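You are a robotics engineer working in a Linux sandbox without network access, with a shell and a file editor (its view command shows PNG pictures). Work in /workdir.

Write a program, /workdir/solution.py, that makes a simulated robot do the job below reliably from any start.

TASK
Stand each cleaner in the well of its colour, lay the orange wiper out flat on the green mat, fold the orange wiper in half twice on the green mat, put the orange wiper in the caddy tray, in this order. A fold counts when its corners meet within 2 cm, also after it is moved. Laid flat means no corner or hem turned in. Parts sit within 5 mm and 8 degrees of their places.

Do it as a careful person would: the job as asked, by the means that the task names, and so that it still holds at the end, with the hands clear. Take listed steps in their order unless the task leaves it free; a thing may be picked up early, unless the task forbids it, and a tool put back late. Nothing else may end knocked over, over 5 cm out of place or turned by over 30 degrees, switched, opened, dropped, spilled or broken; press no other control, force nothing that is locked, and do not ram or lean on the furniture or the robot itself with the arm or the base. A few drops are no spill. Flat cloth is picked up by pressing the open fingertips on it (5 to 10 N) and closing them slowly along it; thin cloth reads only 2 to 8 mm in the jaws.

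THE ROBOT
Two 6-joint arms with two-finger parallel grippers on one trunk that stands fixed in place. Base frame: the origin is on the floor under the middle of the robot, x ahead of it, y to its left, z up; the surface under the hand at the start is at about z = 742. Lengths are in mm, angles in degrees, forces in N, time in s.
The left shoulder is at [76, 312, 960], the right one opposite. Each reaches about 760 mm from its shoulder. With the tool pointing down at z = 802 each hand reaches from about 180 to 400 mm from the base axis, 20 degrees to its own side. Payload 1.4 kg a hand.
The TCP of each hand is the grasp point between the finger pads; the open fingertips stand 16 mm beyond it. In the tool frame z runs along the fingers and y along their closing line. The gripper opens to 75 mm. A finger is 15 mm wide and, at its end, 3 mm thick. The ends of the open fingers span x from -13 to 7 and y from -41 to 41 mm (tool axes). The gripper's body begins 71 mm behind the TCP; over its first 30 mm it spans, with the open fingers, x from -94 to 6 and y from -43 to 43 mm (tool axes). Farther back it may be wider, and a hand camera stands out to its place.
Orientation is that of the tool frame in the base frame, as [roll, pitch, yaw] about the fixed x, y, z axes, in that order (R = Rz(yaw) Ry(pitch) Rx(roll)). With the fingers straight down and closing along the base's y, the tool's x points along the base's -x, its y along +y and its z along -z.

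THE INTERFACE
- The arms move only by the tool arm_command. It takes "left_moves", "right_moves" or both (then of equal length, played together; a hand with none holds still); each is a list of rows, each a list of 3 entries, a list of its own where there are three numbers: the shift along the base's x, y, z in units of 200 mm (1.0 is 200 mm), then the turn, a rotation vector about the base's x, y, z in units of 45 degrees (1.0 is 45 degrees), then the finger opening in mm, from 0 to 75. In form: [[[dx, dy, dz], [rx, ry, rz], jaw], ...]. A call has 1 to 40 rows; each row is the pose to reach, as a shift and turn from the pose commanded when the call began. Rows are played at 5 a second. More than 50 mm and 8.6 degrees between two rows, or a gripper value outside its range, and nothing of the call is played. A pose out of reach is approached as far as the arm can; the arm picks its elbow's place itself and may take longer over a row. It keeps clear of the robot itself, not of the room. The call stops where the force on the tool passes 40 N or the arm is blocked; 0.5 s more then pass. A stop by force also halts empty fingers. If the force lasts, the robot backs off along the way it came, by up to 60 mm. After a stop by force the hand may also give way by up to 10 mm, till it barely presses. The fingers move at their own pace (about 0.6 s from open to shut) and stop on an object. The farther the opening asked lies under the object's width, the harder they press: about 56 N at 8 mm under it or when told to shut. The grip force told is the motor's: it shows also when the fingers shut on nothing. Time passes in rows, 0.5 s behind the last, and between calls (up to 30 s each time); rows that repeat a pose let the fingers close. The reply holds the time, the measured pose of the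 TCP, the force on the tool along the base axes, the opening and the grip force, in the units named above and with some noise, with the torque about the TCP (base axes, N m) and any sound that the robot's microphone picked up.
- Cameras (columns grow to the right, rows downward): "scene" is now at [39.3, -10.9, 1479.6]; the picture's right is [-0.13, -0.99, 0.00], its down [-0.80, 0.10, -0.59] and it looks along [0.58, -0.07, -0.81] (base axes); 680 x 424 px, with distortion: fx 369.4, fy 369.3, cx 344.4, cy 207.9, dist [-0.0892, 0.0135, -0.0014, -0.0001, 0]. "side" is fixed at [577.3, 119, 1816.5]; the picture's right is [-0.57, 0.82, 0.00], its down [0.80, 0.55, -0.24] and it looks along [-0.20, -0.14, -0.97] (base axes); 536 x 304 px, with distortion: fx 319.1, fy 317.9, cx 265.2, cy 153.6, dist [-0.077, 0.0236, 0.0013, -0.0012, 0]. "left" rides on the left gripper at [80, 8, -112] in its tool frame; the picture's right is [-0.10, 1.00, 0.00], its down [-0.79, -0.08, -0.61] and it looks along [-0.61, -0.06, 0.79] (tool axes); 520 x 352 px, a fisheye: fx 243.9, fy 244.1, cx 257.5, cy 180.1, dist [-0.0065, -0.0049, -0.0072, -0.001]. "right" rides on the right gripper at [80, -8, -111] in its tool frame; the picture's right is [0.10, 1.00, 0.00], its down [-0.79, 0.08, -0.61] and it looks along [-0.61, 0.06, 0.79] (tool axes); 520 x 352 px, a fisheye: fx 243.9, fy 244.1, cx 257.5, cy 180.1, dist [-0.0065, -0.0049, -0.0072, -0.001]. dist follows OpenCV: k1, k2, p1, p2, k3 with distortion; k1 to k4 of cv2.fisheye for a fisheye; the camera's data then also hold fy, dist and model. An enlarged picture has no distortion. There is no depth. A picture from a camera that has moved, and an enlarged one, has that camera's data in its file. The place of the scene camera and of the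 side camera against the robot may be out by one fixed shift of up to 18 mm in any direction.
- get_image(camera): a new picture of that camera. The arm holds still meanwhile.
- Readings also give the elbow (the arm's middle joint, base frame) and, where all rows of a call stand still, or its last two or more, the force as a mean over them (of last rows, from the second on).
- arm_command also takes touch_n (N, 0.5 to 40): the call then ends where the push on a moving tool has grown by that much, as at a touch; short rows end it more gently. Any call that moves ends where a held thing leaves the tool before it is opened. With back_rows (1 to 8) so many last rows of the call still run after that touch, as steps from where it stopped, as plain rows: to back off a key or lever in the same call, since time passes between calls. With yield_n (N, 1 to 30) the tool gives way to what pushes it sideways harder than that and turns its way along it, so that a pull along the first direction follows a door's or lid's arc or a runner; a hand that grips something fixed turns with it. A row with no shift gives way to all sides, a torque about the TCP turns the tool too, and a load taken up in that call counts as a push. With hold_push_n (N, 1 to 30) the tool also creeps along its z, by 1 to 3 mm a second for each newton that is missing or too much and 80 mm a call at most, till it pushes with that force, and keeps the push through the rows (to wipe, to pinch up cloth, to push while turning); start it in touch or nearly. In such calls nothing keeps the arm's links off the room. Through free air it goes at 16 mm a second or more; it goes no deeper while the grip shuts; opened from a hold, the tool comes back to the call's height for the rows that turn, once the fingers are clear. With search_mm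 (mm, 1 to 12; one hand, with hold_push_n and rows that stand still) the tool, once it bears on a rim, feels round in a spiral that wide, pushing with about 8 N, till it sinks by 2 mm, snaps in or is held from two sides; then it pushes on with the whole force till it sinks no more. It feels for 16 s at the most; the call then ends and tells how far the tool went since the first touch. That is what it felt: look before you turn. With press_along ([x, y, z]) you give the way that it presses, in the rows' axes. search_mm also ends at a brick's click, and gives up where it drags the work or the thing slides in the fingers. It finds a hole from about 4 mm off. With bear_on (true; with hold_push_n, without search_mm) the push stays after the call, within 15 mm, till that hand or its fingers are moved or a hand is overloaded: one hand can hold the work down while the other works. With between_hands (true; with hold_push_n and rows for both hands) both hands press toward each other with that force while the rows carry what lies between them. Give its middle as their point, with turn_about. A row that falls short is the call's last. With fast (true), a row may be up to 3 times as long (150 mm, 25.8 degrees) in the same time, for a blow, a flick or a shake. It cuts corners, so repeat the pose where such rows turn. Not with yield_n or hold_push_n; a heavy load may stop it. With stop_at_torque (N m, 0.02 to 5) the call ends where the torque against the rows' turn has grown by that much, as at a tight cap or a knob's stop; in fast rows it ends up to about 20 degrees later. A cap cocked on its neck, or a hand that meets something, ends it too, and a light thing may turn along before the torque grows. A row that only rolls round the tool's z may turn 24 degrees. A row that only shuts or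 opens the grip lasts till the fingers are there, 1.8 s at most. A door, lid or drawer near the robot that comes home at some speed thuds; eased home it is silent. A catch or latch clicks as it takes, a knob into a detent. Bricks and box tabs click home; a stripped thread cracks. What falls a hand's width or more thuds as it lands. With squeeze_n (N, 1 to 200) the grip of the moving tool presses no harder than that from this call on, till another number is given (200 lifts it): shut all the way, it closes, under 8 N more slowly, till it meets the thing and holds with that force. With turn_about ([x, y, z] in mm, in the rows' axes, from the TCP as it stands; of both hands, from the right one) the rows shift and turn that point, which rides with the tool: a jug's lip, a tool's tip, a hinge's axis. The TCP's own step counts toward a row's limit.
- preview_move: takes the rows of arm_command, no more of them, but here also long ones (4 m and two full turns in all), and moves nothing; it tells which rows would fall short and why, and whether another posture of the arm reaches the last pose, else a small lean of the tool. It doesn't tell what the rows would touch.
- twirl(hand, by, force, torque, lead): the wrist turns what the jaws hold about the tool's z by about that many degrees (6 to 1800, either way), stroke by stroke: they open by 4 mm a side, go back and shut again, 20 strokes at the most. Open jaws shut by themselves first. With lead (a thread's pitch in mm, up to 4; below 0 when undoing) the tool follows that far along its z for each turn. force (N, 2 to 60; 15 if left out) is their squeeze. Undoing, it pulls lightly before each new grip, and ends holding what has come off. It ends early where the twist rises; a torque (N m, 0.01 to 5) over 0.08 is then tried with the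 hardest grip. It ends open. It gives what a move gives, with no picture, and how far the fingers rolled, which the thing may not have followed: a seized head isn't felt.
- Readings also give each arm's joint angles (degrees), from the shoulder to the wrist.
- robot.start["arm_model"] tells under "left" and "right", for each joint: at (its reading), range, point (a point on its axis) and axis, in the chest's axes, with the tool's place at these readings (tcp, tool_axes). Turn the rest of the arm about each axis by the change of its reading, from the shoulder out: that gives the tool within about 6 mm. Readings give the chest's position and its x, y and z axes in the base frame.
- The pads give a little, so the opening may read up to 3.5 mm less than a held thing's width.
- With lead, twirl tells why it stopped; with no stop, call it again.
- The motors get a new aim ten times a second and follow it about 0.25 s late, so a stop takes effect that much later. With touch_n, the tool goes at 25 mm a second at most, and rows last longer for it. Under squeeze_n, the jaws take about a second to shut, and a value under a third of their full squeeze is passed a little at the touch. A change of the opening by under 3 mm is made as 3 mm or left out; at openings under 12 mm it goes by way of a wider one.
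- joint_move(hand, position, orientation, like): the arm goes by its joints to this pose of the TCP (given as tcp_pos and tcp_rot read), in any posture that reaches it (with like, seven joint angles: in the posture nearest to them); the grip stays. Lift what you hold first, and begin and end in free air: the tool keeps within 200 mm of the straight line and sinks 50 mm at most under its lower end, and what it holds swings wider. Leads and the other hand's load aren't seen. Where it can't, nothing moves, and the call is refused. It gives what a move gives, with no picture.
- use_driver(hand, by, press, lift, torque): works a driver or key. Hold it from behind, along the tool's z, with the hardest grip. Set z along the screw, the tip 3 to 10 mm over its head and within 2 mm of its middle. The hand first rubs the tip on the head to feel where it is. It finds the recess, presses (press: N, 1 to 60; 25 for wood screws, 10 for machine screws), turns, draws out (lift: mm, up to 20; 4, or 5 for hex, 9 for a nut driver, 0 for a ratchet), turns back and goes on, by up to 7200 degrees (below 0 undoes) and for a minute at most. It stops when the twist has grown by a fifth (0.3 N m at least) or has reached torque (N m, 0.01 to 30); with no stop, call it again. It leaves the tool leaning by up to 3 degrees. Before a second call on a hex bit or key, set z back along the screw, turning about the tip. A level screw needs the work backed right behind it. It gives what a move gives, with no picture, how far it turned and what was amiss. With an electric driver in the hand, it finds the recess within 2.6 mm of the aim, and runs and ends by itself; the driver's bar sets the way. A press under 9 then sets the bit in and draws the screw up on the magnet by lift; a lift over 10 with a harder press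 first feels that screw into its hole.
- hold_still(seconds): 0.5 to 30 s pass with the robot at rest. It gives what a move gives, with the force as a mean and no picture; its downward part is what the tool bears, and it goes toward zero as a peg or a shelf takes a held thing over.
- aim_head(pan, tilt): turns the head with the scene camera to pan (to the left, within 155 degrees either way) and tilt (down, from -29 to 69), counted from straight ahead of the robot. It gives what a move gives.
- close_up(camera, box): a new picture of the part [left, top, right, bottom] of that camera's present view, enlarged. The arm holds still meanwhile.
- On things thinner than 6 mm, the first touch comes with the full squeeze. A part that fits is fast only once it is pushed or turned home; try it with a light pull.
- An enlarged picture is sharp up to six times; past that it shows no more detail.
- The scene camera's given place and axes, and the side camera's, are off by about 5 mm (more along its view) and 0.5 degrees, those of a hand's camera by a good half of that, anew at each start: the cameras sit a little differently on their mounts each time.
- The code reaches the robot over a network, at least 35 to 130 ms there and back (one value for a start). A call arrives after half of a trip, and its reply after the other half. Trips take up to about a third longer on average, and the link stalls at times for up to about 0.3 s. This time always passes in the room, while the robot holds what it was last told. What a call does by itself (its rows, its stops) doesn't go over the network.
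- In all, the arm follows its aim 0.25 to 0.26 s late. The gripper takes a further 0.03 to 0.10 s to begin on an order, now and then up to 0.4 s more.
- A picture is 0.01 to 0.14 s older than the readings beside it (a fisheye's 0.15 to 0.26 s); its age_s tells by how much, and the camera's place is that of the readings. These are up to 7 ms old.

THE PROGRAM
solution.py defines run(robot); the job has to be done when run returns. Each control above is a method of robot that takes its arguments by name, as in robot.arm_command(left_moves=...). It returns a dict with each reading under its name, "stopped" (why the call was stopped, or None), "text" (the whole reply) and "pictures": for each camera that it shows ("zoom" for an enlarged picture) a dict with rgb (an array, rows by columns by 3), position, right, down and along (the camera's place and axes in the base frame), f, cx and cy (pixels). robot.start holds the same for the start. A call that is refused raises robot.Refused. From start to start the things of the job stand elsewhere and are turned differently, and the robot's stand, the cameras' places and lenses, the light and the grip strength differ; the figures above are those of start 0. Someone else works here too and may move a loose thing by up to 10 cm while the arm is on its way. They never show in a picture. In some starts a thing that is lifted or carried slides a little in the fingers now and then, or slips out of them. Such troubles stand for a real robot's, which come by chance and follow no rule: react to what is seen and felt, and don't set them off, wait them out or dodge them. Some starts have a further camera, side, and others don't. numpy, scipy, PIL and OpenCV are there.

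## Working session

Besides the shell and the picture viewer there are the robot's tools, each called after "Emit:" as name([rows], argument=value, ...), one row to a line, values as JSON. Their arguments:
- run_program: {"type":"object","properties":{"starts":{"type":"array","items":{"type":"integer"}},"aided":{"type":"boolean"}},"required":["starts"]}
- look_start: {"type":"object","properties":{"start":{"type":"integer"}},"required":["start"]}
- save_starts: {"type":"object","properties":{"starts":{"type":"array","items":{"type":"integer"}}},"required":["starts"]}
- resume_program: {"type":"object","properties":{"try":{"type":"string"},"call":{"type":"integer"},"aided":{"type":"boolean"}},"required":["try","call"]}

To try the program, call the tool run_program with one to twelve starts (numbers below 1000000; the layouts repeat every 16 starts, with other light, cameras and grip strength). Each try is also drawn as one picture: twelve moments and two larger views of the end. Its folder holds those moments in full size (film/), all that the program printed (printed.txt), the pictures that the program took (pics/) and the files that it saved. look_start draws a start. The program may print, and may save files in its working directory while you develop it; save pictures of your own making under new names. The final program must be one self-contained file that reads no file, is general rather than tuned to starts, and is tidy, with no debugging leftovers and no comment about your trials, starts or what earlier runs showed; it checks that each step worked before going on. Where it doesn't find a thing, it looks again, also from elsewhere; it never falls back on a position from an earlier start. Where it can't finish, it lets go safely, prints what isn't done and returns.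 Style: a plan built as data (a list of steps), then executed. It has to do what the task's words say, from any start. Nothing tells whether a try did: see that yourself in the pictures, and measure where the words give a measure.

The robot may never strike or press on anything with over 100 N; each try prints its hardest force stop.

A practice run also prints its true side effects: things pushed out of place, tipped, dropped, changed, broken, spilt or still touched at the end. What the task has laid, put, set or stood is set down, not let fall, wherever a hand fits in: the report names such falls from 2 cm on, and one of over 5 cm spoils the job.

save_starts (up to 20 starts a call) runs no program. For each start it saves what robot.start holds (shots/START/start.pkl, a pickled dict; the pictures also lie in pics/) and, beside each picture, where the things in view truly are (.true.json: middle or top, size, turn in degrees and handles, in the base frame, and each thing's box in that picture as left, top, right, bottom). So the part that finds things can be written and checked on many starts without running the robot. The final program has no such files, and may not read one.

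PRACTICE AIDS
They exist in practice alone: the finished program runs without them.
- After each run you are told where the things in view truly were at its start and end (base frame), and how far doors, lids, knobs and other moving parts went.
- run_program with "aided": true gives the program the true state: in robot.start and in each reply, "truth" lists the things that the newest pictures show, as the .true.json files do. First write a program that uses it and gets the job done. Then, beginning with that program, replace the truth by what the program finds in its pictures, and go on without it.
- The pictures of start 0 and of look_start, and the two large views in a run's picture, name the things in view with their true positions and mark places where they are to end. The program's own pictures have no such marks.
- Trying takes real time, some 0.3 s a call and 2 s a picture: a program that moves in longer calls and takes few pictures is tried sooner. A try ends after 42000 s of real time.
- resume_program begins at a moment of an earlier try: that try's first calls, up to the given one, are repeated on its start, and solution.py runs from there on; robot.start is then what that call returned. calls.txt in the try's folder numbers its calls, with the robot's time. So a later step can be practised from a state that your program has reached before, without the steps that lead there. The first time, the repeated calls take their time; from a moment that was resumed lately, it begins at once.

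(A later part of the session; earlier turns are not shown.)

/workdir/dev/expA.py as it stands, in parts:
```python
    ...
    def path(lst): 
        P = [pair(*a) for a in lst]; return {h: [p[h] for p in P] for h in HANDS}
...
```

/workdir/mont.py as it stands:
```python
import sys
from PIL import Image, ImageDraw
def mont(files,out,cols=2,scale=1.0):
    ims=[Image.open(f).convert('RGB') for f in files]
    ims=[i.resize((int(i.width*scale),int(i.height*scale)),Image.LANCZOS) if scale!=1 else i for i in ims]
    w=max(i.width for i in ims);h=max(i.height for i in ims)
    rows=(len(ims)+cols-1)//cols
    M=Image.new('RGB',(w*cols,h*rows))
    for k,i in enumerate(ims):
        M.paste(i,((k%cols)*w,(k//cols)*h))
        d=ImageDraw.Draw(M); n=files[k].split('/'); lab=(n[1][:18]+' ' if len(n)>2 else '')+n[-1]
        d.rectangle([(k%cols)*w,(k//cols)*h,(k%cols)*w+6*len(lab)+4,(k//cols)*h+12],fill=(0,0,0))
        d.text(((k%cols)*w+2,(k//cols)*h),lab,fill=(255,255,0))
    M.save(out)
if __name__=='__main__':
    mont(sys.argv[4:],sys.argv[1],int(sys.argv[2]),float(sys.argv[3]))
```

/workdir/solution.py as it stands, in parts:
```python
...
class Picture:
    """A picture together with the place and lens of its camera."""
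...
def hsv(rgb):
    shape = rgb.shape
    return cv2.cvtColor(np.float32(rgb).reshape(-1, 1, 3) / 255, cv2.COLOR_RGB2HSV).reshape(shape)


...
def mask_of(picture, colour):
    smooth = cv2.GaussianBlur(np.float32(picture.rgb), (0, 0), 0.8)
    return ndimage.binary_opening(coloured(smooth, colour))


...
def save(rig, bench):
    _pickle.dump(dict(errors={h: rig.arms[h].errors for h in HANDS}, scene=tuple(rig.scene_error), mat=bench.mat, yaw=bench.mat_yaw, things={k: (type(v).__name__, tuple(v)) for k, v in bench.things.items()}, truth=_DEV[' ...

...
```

```bash
cd /workdir && grep -vE " fit | foot |FOOT|  lower| closer " runs/017_start5/dev.log | cut -c1-190 | sed -n 14,75p
```

```text
[36 t43] order yellow l c14 lean34 az-10/-30 | green l c21 lean4 az70/60 | blue l c19 lean40 az-10/-80 | red l c21 lean40 az-30/-70 |
[40 t52]   before [-1.7  3.7  3.3] 97.2
[43 t56]   at grip [661.5 168.7 808.7] left tip [662.7 168.4 808.8] az -10.0 lean 34.2 F [-6.5, 1.3, 0.3] w 38.2 0.0
[44 t59]   gripped left tip [659.6 169.3 804.2] az -10.2 lean 33.5 F [-1.8, 0.6, -0.9] w 18.7 54.7
[48 t64]   rings [-0.9  1.6  5.3] err [-1.6  0.9  2.3] tilt 1
[58 t76]    END [  0.3  -0.4 -31.9] attempts 1
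[62 t81] survey red [637.1  13.4 865. ] err [ 1.  -2.2  0.5] tilt 0
[62 t81] survey blue [681.7 235.6 840. ] err [ 2.6 -2.   0. ] tilt 0
[62 t81] survey green [542.9 161.3 830. ] err [ 1.8 -1.3 -0. ] tilt 0
[63 t81] survey yellow [471.8 105.1 854. ] err [ 1.7  0.5 -1. ] tilt 0
[63 t81] unseen [] seated ['yellow']
[63 t81] order green l c21 lean4 az70/60 | blue l c19 lean40 az-10/-80 | red l c21 lean40 az-30/-70 |
[67 t90]   before [-1.3  1.   5.9] 96.9
[71 t94]   at grip [541.9 163.2 795.4] left tip [541.3 163.3 794.4] az 70.2 lean 3.9 F [4.4, -1.4, -1.0] w 47.9 0.2
[72 t97]   gripped left tip [544.3 163.2 797.6] az 70.1 lean 4.2 F [-4.4, 0.5, 0.1] w 28.8 54.2
[76 t102]   rings [-3.5  0.4  7. ] err [-0.7 -0.6  3.3] tilt 0
[153 t171] TROUBLE the swab tube does not go into its well
[153 t171]  left tip [565.4 159.9 896.9] az 69.5 lean 5.7 F [-4.9, 0.7, -2.7] w 37.8 0.0
[157 t174] survey red [637.1  13.4 865. ] err [ 1.  -2.2  0.5] tilt 0
[157 t174] survey blue [681.7 235.6 840. ] err [ 2.6 -2.   0. ] tilt 0
[158 t174] survey green [572.5 177.5 830. ] err [ 32.4   8.9 -38. ] tilt 0
[159 t174] survey yellow [516.3 159.  854. ] err [ 4.2 -0.5 -1. ] tilt 0
[159 t174] unseen [] seated ['yellow']
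[159 t174] order green l c31 lean28 az10/-70 | blue l c19 lean40 az-10/-70 | red l c19 lean40 az-30/-60 |
[163 t182]   before [0. 0. 0.] 0.0
[163 t182] TROUBLE the swab tube is not where it was
[163 t182]  left tip [551.4 173.3 859. ] az 9.2 lean 28.4 F [-0.2, -0.1, 1.4] w 47.9 0.1
[167 t185] survey red [637.1  13.4 865. ] err [ 1.  -2.2  0.5] tilt 0
[167 t185] survey blue [681.7 235.6 840. ] err [ 2.6 -2.   0. ] tilt 0
[168 t185] survey green None 
[168 t185] survey yellow [516.3 159.  854. ] err [ 4.2 -0.5 -1. ] tilt 0
[168 t185] unseen ['green'] seated ['yellow']
[168 t185] order blue l c17 lean40 az-10/-10 | red l c19 lean40 az-30/-60 |
[172 t192]   before [-6.5  1.8  5.8] 98.6
[176 t197]   at grip [684.  235.8 802.1] left tip [683.8 236.2 802. ] az -9.8 lean 39.9 F [7.5, -0.9, -1.4] w 54.7 0.1
[177 t199]   gripped left tip [683.4 236.6 801.7] az -9.8 lean 40.1 F [-3.3, 0.6, 1.0] w 35.3 54.0
[179 t203]   stop: stopped in row 10 (left hand): the held thing left the tool; the commanded pose is now the measured one
[179 t203]   text: heard: thud
[179 t203] TROUBLE a move ended early: stopped in row 10 (left hand): the held thing left the tool; the commanded pose is now the measured one
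[179 t203]  left tip [527.6 239.7 906.8] az -10.4 lean 40.1 F [-0.2, -0.6, 0.0] w 0.0 42.3
[183 t206] survey red [637.1  13.4 865. ] err [ 1.  -2.2  0.5] tilt 0
[183 t206] survey blue None 
[184 t206] survey green None 
[184 t206] survey yellow [516.3 159.  854. ] err [ 4.2 -0.5 -1. ] tilt 0
[184 t206] unseen ['blue', 'green'] seated ['yellow']
[184 t206] order red l c17 lean40 az-30/0 |
[188 t212]   before [0.6 2.5 2.8] 98.6
[194 t219]   at grip [645.5  11.3 815.1] left tip [646.6  10.4 816.4] az -29.8 lean 40.2 F [-2.1, 0.7, -1.2] w 61.9 0.1
[195 t221]   gripped left tip [644.8  11.4 815.3] az -30.0 lean 39.9 F [-4.7, 1.9, 0.0] w 42.8 52.4
[199 t228]   rings [-1.5  3.3  5.1] err [-0.1  1.7  3.3] tilt 1
[209 t239]    END [  5.8   0.4 -31.1] attempts 1
[214 t245] survey red [485.2 295.7 869. ] err [ 4.1  1.2 -0.5] tilt 0
[215 t245] survey blue None 
[216 t245] survey green None 
[216 t245] survey yellow [516.3 159.  854. ] err [ 3.2  0.5 -1. ] tilt 0
[216 t245] unseen ['blue', 'green'] seated ['red', 'yellow']
```

```bash
cd /workdir && grep -vE " fit | foot |FOOT|  lower| closer " runs/017_start6/dev.log | cut -c1-190 | sed -n 10,62p
```

```text
[37 t42] survey blue [612.5 110.4 840. ] err [-0.5  0.2  0. ] tilt 0
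[37 t42] survey green [499.3 163.4 830. ] err [-0.7  0.2  0. ] tilt 0
[39 t42] survey yellow None 
[39 t42] unseen ['yellow'] seated []
[39 t42] order green l c13 lean4 az-50/-20 | blue l c16 lean28 az-30/-80 | red l c12 lean22 az-10/-80 |
[43 t50]   before [-0.2 -0.3  1.7] 98.3
[49 t56]   at grip [499.8 162.4 791.2] left tip [500.6 162.4 792.6] az -49.9 lean 4.1 F [4.7, -1.3, -0.6] w 48.0 0.1
[50 t58]   gripped left tip [499.9 162.2 792.6] az -49.9 lean 4.0 F [0.7, 1.2, 0.7] w 29.1 53.2
[54 t64]   rings [-0.6 -0.6  3.4] err [-1.9 -1.1  2.1] tilt 1
[131 t131] TROUBLE the swab tube does not go into its well
[131 t131]  left tip [505.6 162.7 894.2] az -49.9 lean 5.9 F [-0.4, 0.1, 0.6] w 38.1 0.1
[135 t133] survey red [587.  211.8 865. ] err [-0.1 -0.4  0.5] tilt 0
[135 t133] survey blue [612.5 110.4 840. ] err [-0.5  0.2  0. ] tilt 0
[136 t133] survey green None 
[138 t133] survey yellow None 
[138 t133] unseen ['green', 'yellow'] seated []
[138 t133] order blue l c14 lean28 az-30/-20 | red l c12 lean22 az-10/-80 |
[142 t140]   before [-3.9  0.3 -1.2] 99.0
[148 t146]   at grip [614.4 107.4 793.4] left tip [617.3 106.5 796.9] az -29.9 lean 28.6 F [-7.2, 3.1, -0.3] w 54.1 0.0
[149 t149]   gripped left tip [615.7 107.1 794.9] az -30.0 lean 27.9 F [2.3, -0.5, 0.5] w 35.2 51.8
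[153 t156]   rings [-1.7 -1.3  1.4] err [-2.8 -1.4  0.4] tilt 1
[230 t226] TROUBLE the alcohol bottle does not go into its well
[230 t226]  left tip [594.1 120.4 861.3] az -29.8 lean 28.5 F [5.5, -2.0, 0.6] w 44.2 0.0
[234 t230] survey red [587.  211.8 865. ] err [-0.1 -0.4  0.5] tilt 0
[235 t230] survey blue [618.1 111.2 840. ] err [ 0. -0.  0.] tilt 0
[236 t230] survey green None 
[238 t230] survey yellow None 
[238 t230] unseen ['green', 'yellow'] seated []
[238 t230] order blue l c15 lean34 az0/-20 | red l c12 lean22 az-10/-80 |
[242 t237]   before [-5.4 -1.8 -1. ] 98.9
[248 t243]   at grip [620.5 109.4 794.4] left tip [623.9 108.2 798.8] az -0.1 lean 34.5 F [-1.4, 0.3, 0.4] w 54.4 0.0
[249 t246]   gripped left tip [622.9 108.2 798.5] az -0.2 lean 34.0 F [-4.2, 1.5, -0.2] w 35.2 52.0
[253 t252]   rings [-2.1 -1.6  1.6] err [-4.6 -1.1 -0.9] tilt 0
[273 t274]    END [  4.5  -0.9 -25.4] attempts 2
[277 t280] survey red [587.  211.8 865. ] err [-0.1 -0.4  0.5] tilt 0
[278 t280] survey blue [464.6 176.9 844. ] err [-0.5  0.6 -1. ] tilt 0
[278 t280] survey green None 
[280 t280] survey yellow None 
[280 t280] unseen ['green', 'yellow'] seated ['blue']
[280 t280] order red l c12 lean22 az-10/-80 |
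[284 t286]   before [ 0.1 -2.5 -3.5] 99.2
[288 t290]   at grip [592.2 208.5 806.5] left tip [593.5 207.9 806.1] az -9.8 lean 22.1 F [2.2, -0.2, 0.2] w 62.1 0.1
[289 t293]   gripped left tip [592.5 208.6 807.2] az -9.8 lean 22.0 F [1.4, -0.8, 0.0] w 42.9 52.1
[293 t299]   rings [-0.9 -1.3  2. ] err [ 0.5 -3.4 -1.9] tilt 1
[370 t370] TROUBLE the contact cleaner can does not go into its well
[370 t370]  left tip [569.2 213.4 892. ] az -10.8 lean 22.4 F [0.8, 0.5, -2.5] w 51.8 0.0
[374 t372] survey red [587.  211.8 865. ] err [-0.1 -3.4  0.5] tilt 0
[374 t372] survey blue [464.6 176.9 844. ] err [-0.5  0.6 -1. ] tilt 0
[374 t372] survey green None 
[374 t372] survey yellow None 
[374 t372] unseen ['green', 'yellow'] seated ['blue']
[374 t372] order red l c12 lean22 az-10/-80 |
[378 t378]   before [-1.  -0.  -3.3] 99.3
```

```bash
cd /workdir && head -12 runs/017_start6/dev.log | cut -c1-200; ls runs/017_start6 runs/017_start6/film runs/017_start6/my | head -60; ls runs/017_start5/my | grep -v foot | grep jpg
```

```text
[3 t4] mat [ 360.1 -142.7] 0.0 [-0.  -0.  -8.6] [360.0, -145.0, 742.0]
[5 t4]   closer red 98.1
[5 t4] survey red [587.  211.8 865. ] err [-0.1 -0.4  0.5] tilt 0
[6 t4]   closer blue 97.9
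[6 t4] survey blue [612.5 110.4 840. ] err [-0.5  0.2  0. ] tilt 0
[7 t4]   closer green 97.7
[7 t4] survey green [499.3 163.4 830. ] err [-0.7  0.2  0. ] tilt 0
[8 t4]   closer yellow 72.9
[9 t4]   closer yellow 59.3
[9 t4] survey yellow None 
[9 t4] unseen [Cleaner(name='grease pen', colour='yellow', radius=10.0, height=110.0, cap_radius=9.0, cap_height=21.0, hole=11.0, seat=-74.5)] row [ 63.4 327.2 778. ] 0.0
[21 t18] left 6 errors [-0.3  1.  -0.7 -0.8 -0.1  0.6 -0.4  0.3  0.2  0.1  0.6  0.1 -0.7 -0.4  0.7  0.7  0.2] 1.9
runs/017_start6:
calib_left.pkl
calib_right.pkl
calls.txt
dev.log
film
film.png
my
pics
printed.txt
solution.py
state.pkl

runs/017_start6/film:
00_0s.png
01_35s.png
02_59s.png
03_93s.png
04_131s.png
05_187s.png
06_226s.png
07_315s.png
08_433s.png
09_542s.png
10_588s.png
11_653s.png

runs/017_start6/my:
001_survey.jpg
001_survey.pkl
002_survey.jpg
002_survey.pkl
003_before.jpg
003_before.pkl
004_rings.jpg
004_rings.pkl
005_foot.jpg
005_foot.pkl
006_foot.jpg
006_foot.pkl
007_foot.jpg
007_foot.pkl
008_foot.jpg
008_foot.pkl
009_foot.jpg
009_foot.pkl
010_foot.jpg
010_foot.pkl
011_foot.jpg
011_foot.pkl
012_foot.jpg
012_foot.pkl
013_foot.jpg
013_foot.pkl
014_foot.jpg
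014_foot.pkl
015_foot.jpg
015_foot.pkl
016_foot.jpg
016_foot.pkl
001_survey.jpg
002_survey.jpg
003_before.jpg
004_rings.jpg
008_survey.jpg
009_before.jpg
010_rings.jpg
042_trouble.jpg
043_trouble.jpg
044_survey.jpg
045_before.jpg
046_trouble.jpg
047_trouble.jpg
048_survey.jpg
049_before.jpg
050_trouble.jpg
051_trouble.jpg
052_survey.jpg
053_before.jpg
054_rings.jpg
058_survey.jpg
```

```bash
cd /workdir && python mont.py v/m.png 3 0.8 runs/017_start6/my/001_survey.jpg $(ls runs/017_start6/my/*trouble.jpg | head -2) runs/017_start5/my/042_trouble.jpg runs/017_start5/my/043_trouble.jpg runs/017_start5/my/050_trouble.jpg
```

```text
(no output)
```

View /workdir/v/m.png

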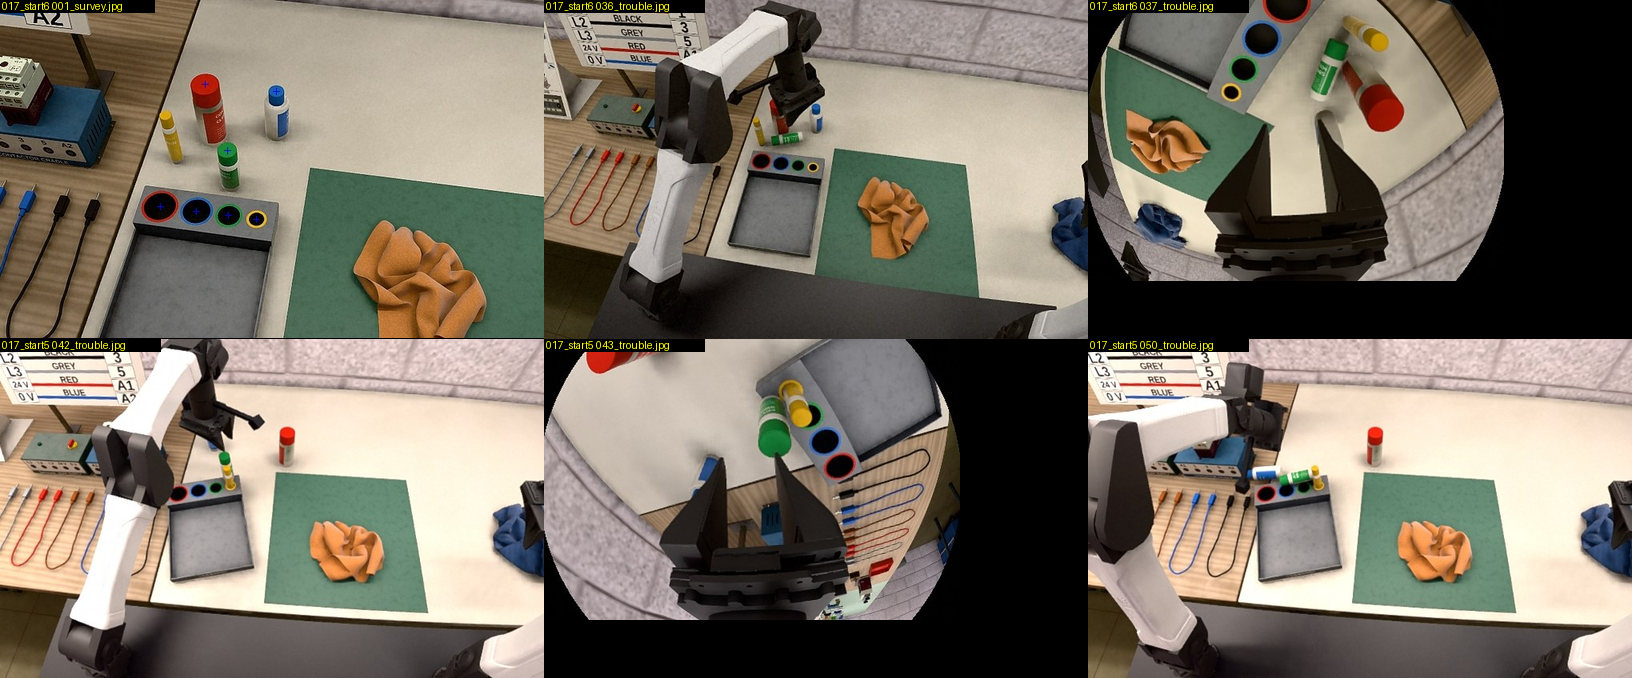

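```bash
cd /workdir && ls runs/017_start6/pics | head -24 | tr '\n' ' '; cat dev/surveycheck.py; cat dev/common.py | head -40
```

```text
000_left.json 000_left.png 000_right.json 000_right.png 000_scene.json 000_scene.png 000_side.json 000_side.png 003_scene.json 003_scene.png 004_zoom.json 004_zoom.png 005_zoom.json 005_zoom.png 006_zoom.json 006_zoom.png 007_zoom.json 007_zoom.png 008_zoom.json 008_zoom.png 009_zoom.json 009_zoom.png 012_left.json 012_left.png import sys,time,json,glob; sys.path[:0]=['/workdir','/workdir/dev']
import solution as S
from solution import *
from fake import Fake
S.SHOT=lambda *a,**k:0
for st in list(range(16))+list(range(100,120)):
    T={}
    for f in glob.glob(f'/workdir/shots/{st}/pics/*.true.json'):
        for t in json.load(open(f))['things']: T[t['name']]=t
    out=[]; S.LOG=lambda *a:out.append(f'{a[1]} {a[3]:.0f} {a[4]}'); S._DEV['truth']=T
    r=Fake(st); rig=Rig(r); bench=Bench(rig); c=Caddy(bench); t=time.time()
    try: bench.find_mat(); t=time.time(); c.survey(); print(st,c.row.middle[:2]-bench.mat,round(c.row.yaw,1),*[o.replace('err ','').replace('tilt 0','|') for o in out],round(time.time()-t,1))
    except Trouble as e: print(st,e)

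def P3(bench, x, y, z): return at_height(bench.on_mat(x, y), MAT_Z + z)

def grab(w, choose, tag):
    for attempt in range(3):
        b = w.outline(tag); holds = choose(b, 6 * attempt)
        if w.pinch(holds): return b, holds
        LOG('MISS'); w.rig.move({h: shifted(w.rig.pose(h), -15 * UP) for h in holds}); w.let_go(*holds)
    raise Trouble('no grip ' + tag)

def stretch(w):
    rig = w.rig
    for _ in range(3):
        a = rig.tip('right'); way = unit(at_height(a - rig.tip('left'), 0))
        st = rig.stand({'right': [0] * 20}, hold_push_n=3, press_along=way.tolist())
        gap = length(rig.tip('right') - rig.tip('left')); LOG('stretch', length(rig.tip('right') - a), 'gap', gap); HAND('left'); HAND('right')
        if length(rig.tip('right') - a) < 40 or gap > 400: break
    return gap

def pair(w, lst, az=None, step=36):
    w.carry({h: [P3(w.bench, x, y + SIDE[h] * gap / 2, z) for x, y, gap, z in lst] for h in HANDS}, az, step)

def hoist(w, x, y, z):
    rig, bench = w.rig, w.bench
    gap = length(rig.tip('left') - rig.tip('right')); now = (rig.tip('left') + rig.tip('right'))[:2] / 2
    az = {h: min((-90, 90), key=lambda a: abs(a - heading(-leftward(rig.pose(h).rot[:2, 1])))) for h in HANDS}
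    az = {'left': -80, 'right': 80 if az['right'] > 0 else -80}
    w.carry({h: [at_height(rig.tip(h), MAT_Z + 130)] for h in HANDS})
    pair(w, [(x, y, gap - 10, z)], az)
    gap = stretch(w) - 6
    return gap
```

```bash
cd /workdir && cat > /tmp/y.py <<'EOF'
import sys,json; sys.path[:0]=['/workdir','/workdir/dev']
from solution import *
from PIL import Image
out=[]
for n in ('008','009'):
    rgb=np.array(Image.open(f'runs/017_start6/pics/{n}_zoom.png').convert('RGB'))
    p=type('P',(),{})(); p.rgb=rgb
    m=mask_of(p,'yellow'); im=rgb.copy(); im[m]=(255,0,255)
    h=hsv(cv2.GaussianBlur(np.float32(rgb),(0,0),.8))
    out.append(np.vstack([rgb,im]))
    print(rgb.shape)
Image.fromarray(np.hstack(out)).save('v/m.png')
EOF
python /tmp/y.py
```

```text
(423, 680, 3)
(423, 680, 3)
```

View /workdir/v/m.png

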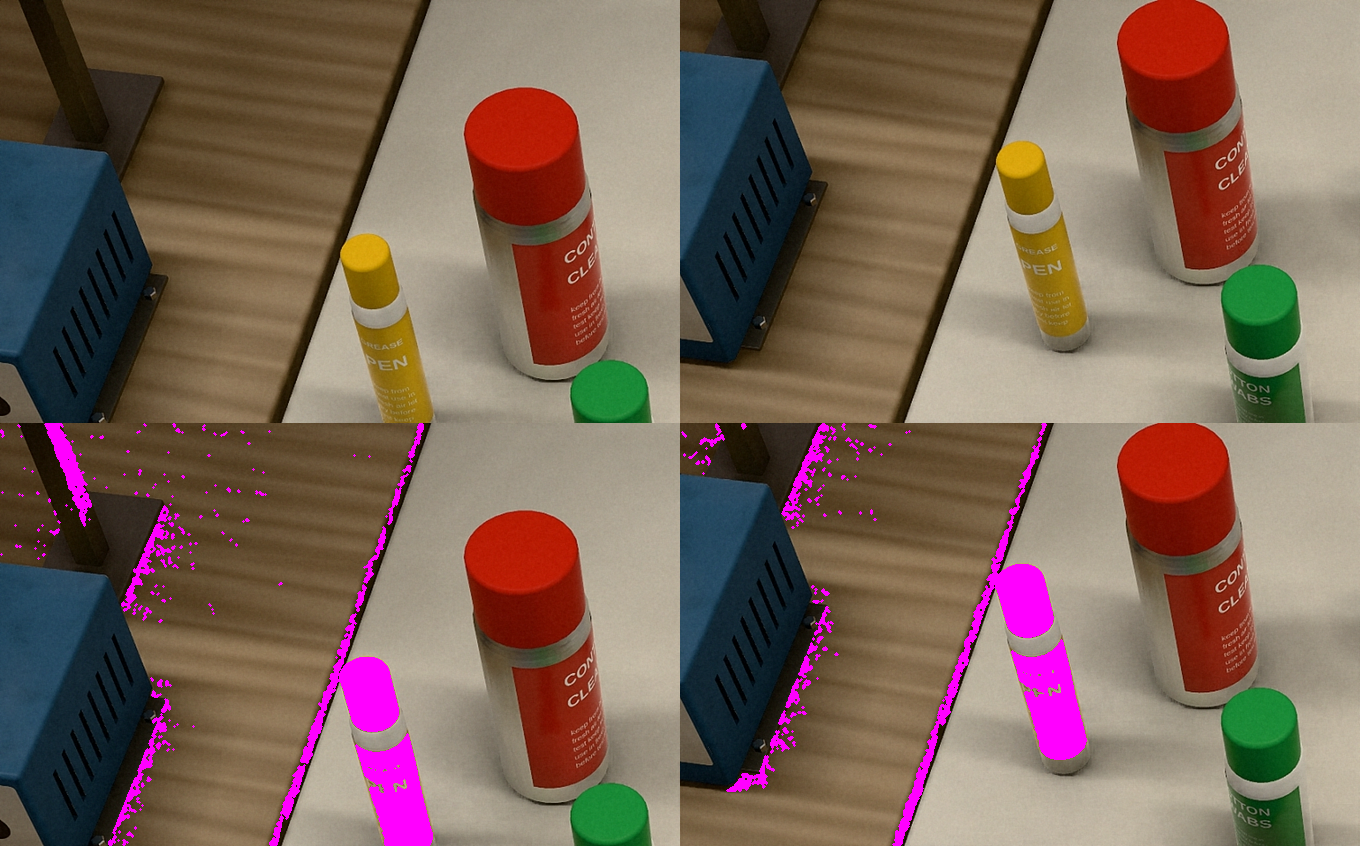

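```bash
cd /workdir && cat dev/strip.py | head -14; cat > /tmp/y.py <<'EOF'
import sys,json,glob,pickle; sys.path[:0]=['/workdir','/workdir/dev']
from solution import *
def load(f):
    d=pickle.load(open(f,'rb')); p=Picture.__new__(Picture); p.__dict__.update(d['pic']); p.rgb=cv2.imdecode(d['png'],1); return p,d
for s in (1,2,3,4,5,7,9,10,13,14,15):
    vs=[]
    for f in sorted(glob.glob(f'runs/017_start{s}/my/*_foot.pkl'))[:200:3]:
        p,d=load(f)
        if d['extra']['colour']!='yellow': continue
        m=ndimage.binary_erosion(mask_of(p,'yellow'),iterations=2); h=hsv(cv2.GaussianBlur(np.float32(p.rgb),(0,0),.8))[m]
        if len(h): vs.append(np.r_[np.percentile(h[:,2],(2,20,50)),np.percentile(h[:,1],(2,50))])
        if len(vs)>6: break
    print(s,(100*np.min(vs,axis=0)).round() if vs else '')
from PIL import Image
rgb=np.array(Image.open(f'runs/017_start6/pics/009_zoom.png').convert('RGB')); p=type('P',(),{})(); p.rgb=rgb
m=mask_of(p,'yellow'); h=hsv(cv2.GaussianBlur(np.float32(rgb),(0,0),.8)); m[130:360,312:420]=0
print(100*np.percentile(h[m],(2,50,90,98),axis=0))
EOF
python /tmp/y.py
```

```text
"""top-down strips of the outline pictures: strip.py run cols scale starts...  (one row a start)"""
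import sys,glob,pickle; sys.path.insert(0,'/workdir/dev')
from sol import *
from PIL import Image
def loadshot(f):
    d=pickle.load(open(f,'rb')); p=Picture.__new__(Picture); p.__dict__.update(d['pic']); p.rgb=cv2.imdecode(d['png'],1); return p,d
def topdown(f,scale=.42,ext=(-210,220,-290,230)):
    p,d=loadshot(f); mat=d['extra']['mat']
    xs=np.arange(ext[1],ext[0],-1/scale); ys=np.arange(ext[3],ext[2],-1/scale); G=np.stack(np.meshgrid(xs,ys,indexing='ij'),-1)+mat
    px=p.pixels(at_height(G,745.)).astype('f4'); im=cv2.remap(cv2.GaussianBlur(p.rgb,(0,0),.4/scale*.6),px[...,0],px[...,1],cv2.INTER_LINEAR)
    to=lambda q:(int(round((ext[3]-(q[1]-mat[1]))*scale)),int(round((ext[1]-(q[0]-mat[0]))*scale)))
    t=d['truth'].get('orange wiper')
    if t and 'green mat' in d['truth']:
        off=mat-d['truth']['green mat']['top'][:2]
1 [25. 36. 48. 71. 97.]
2 [40. 53. 57. 61. 98.]
3 [32. 43. 46. 63. 98.]
4 [39. 55. 57. 58. 96.]
5 [51. 54. 59. 77. 97.]
7 [29. 39. 41. 58. 97.]
9 [25. 44. 47. 57. 98.]
10 [31. 41. 46. 58. 98.]
13 [44. 52. 55. 61. 94.]
14 [34. 40. 50. 60. 95.]
15 [33. 45. 50. 58. 97.]
[[3556.2   53.6   14.3]
 [3680.4   71.7   22.8]
 [3885.3   86.9   32.9]
 [4013.8   90.4   35.6]]
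```

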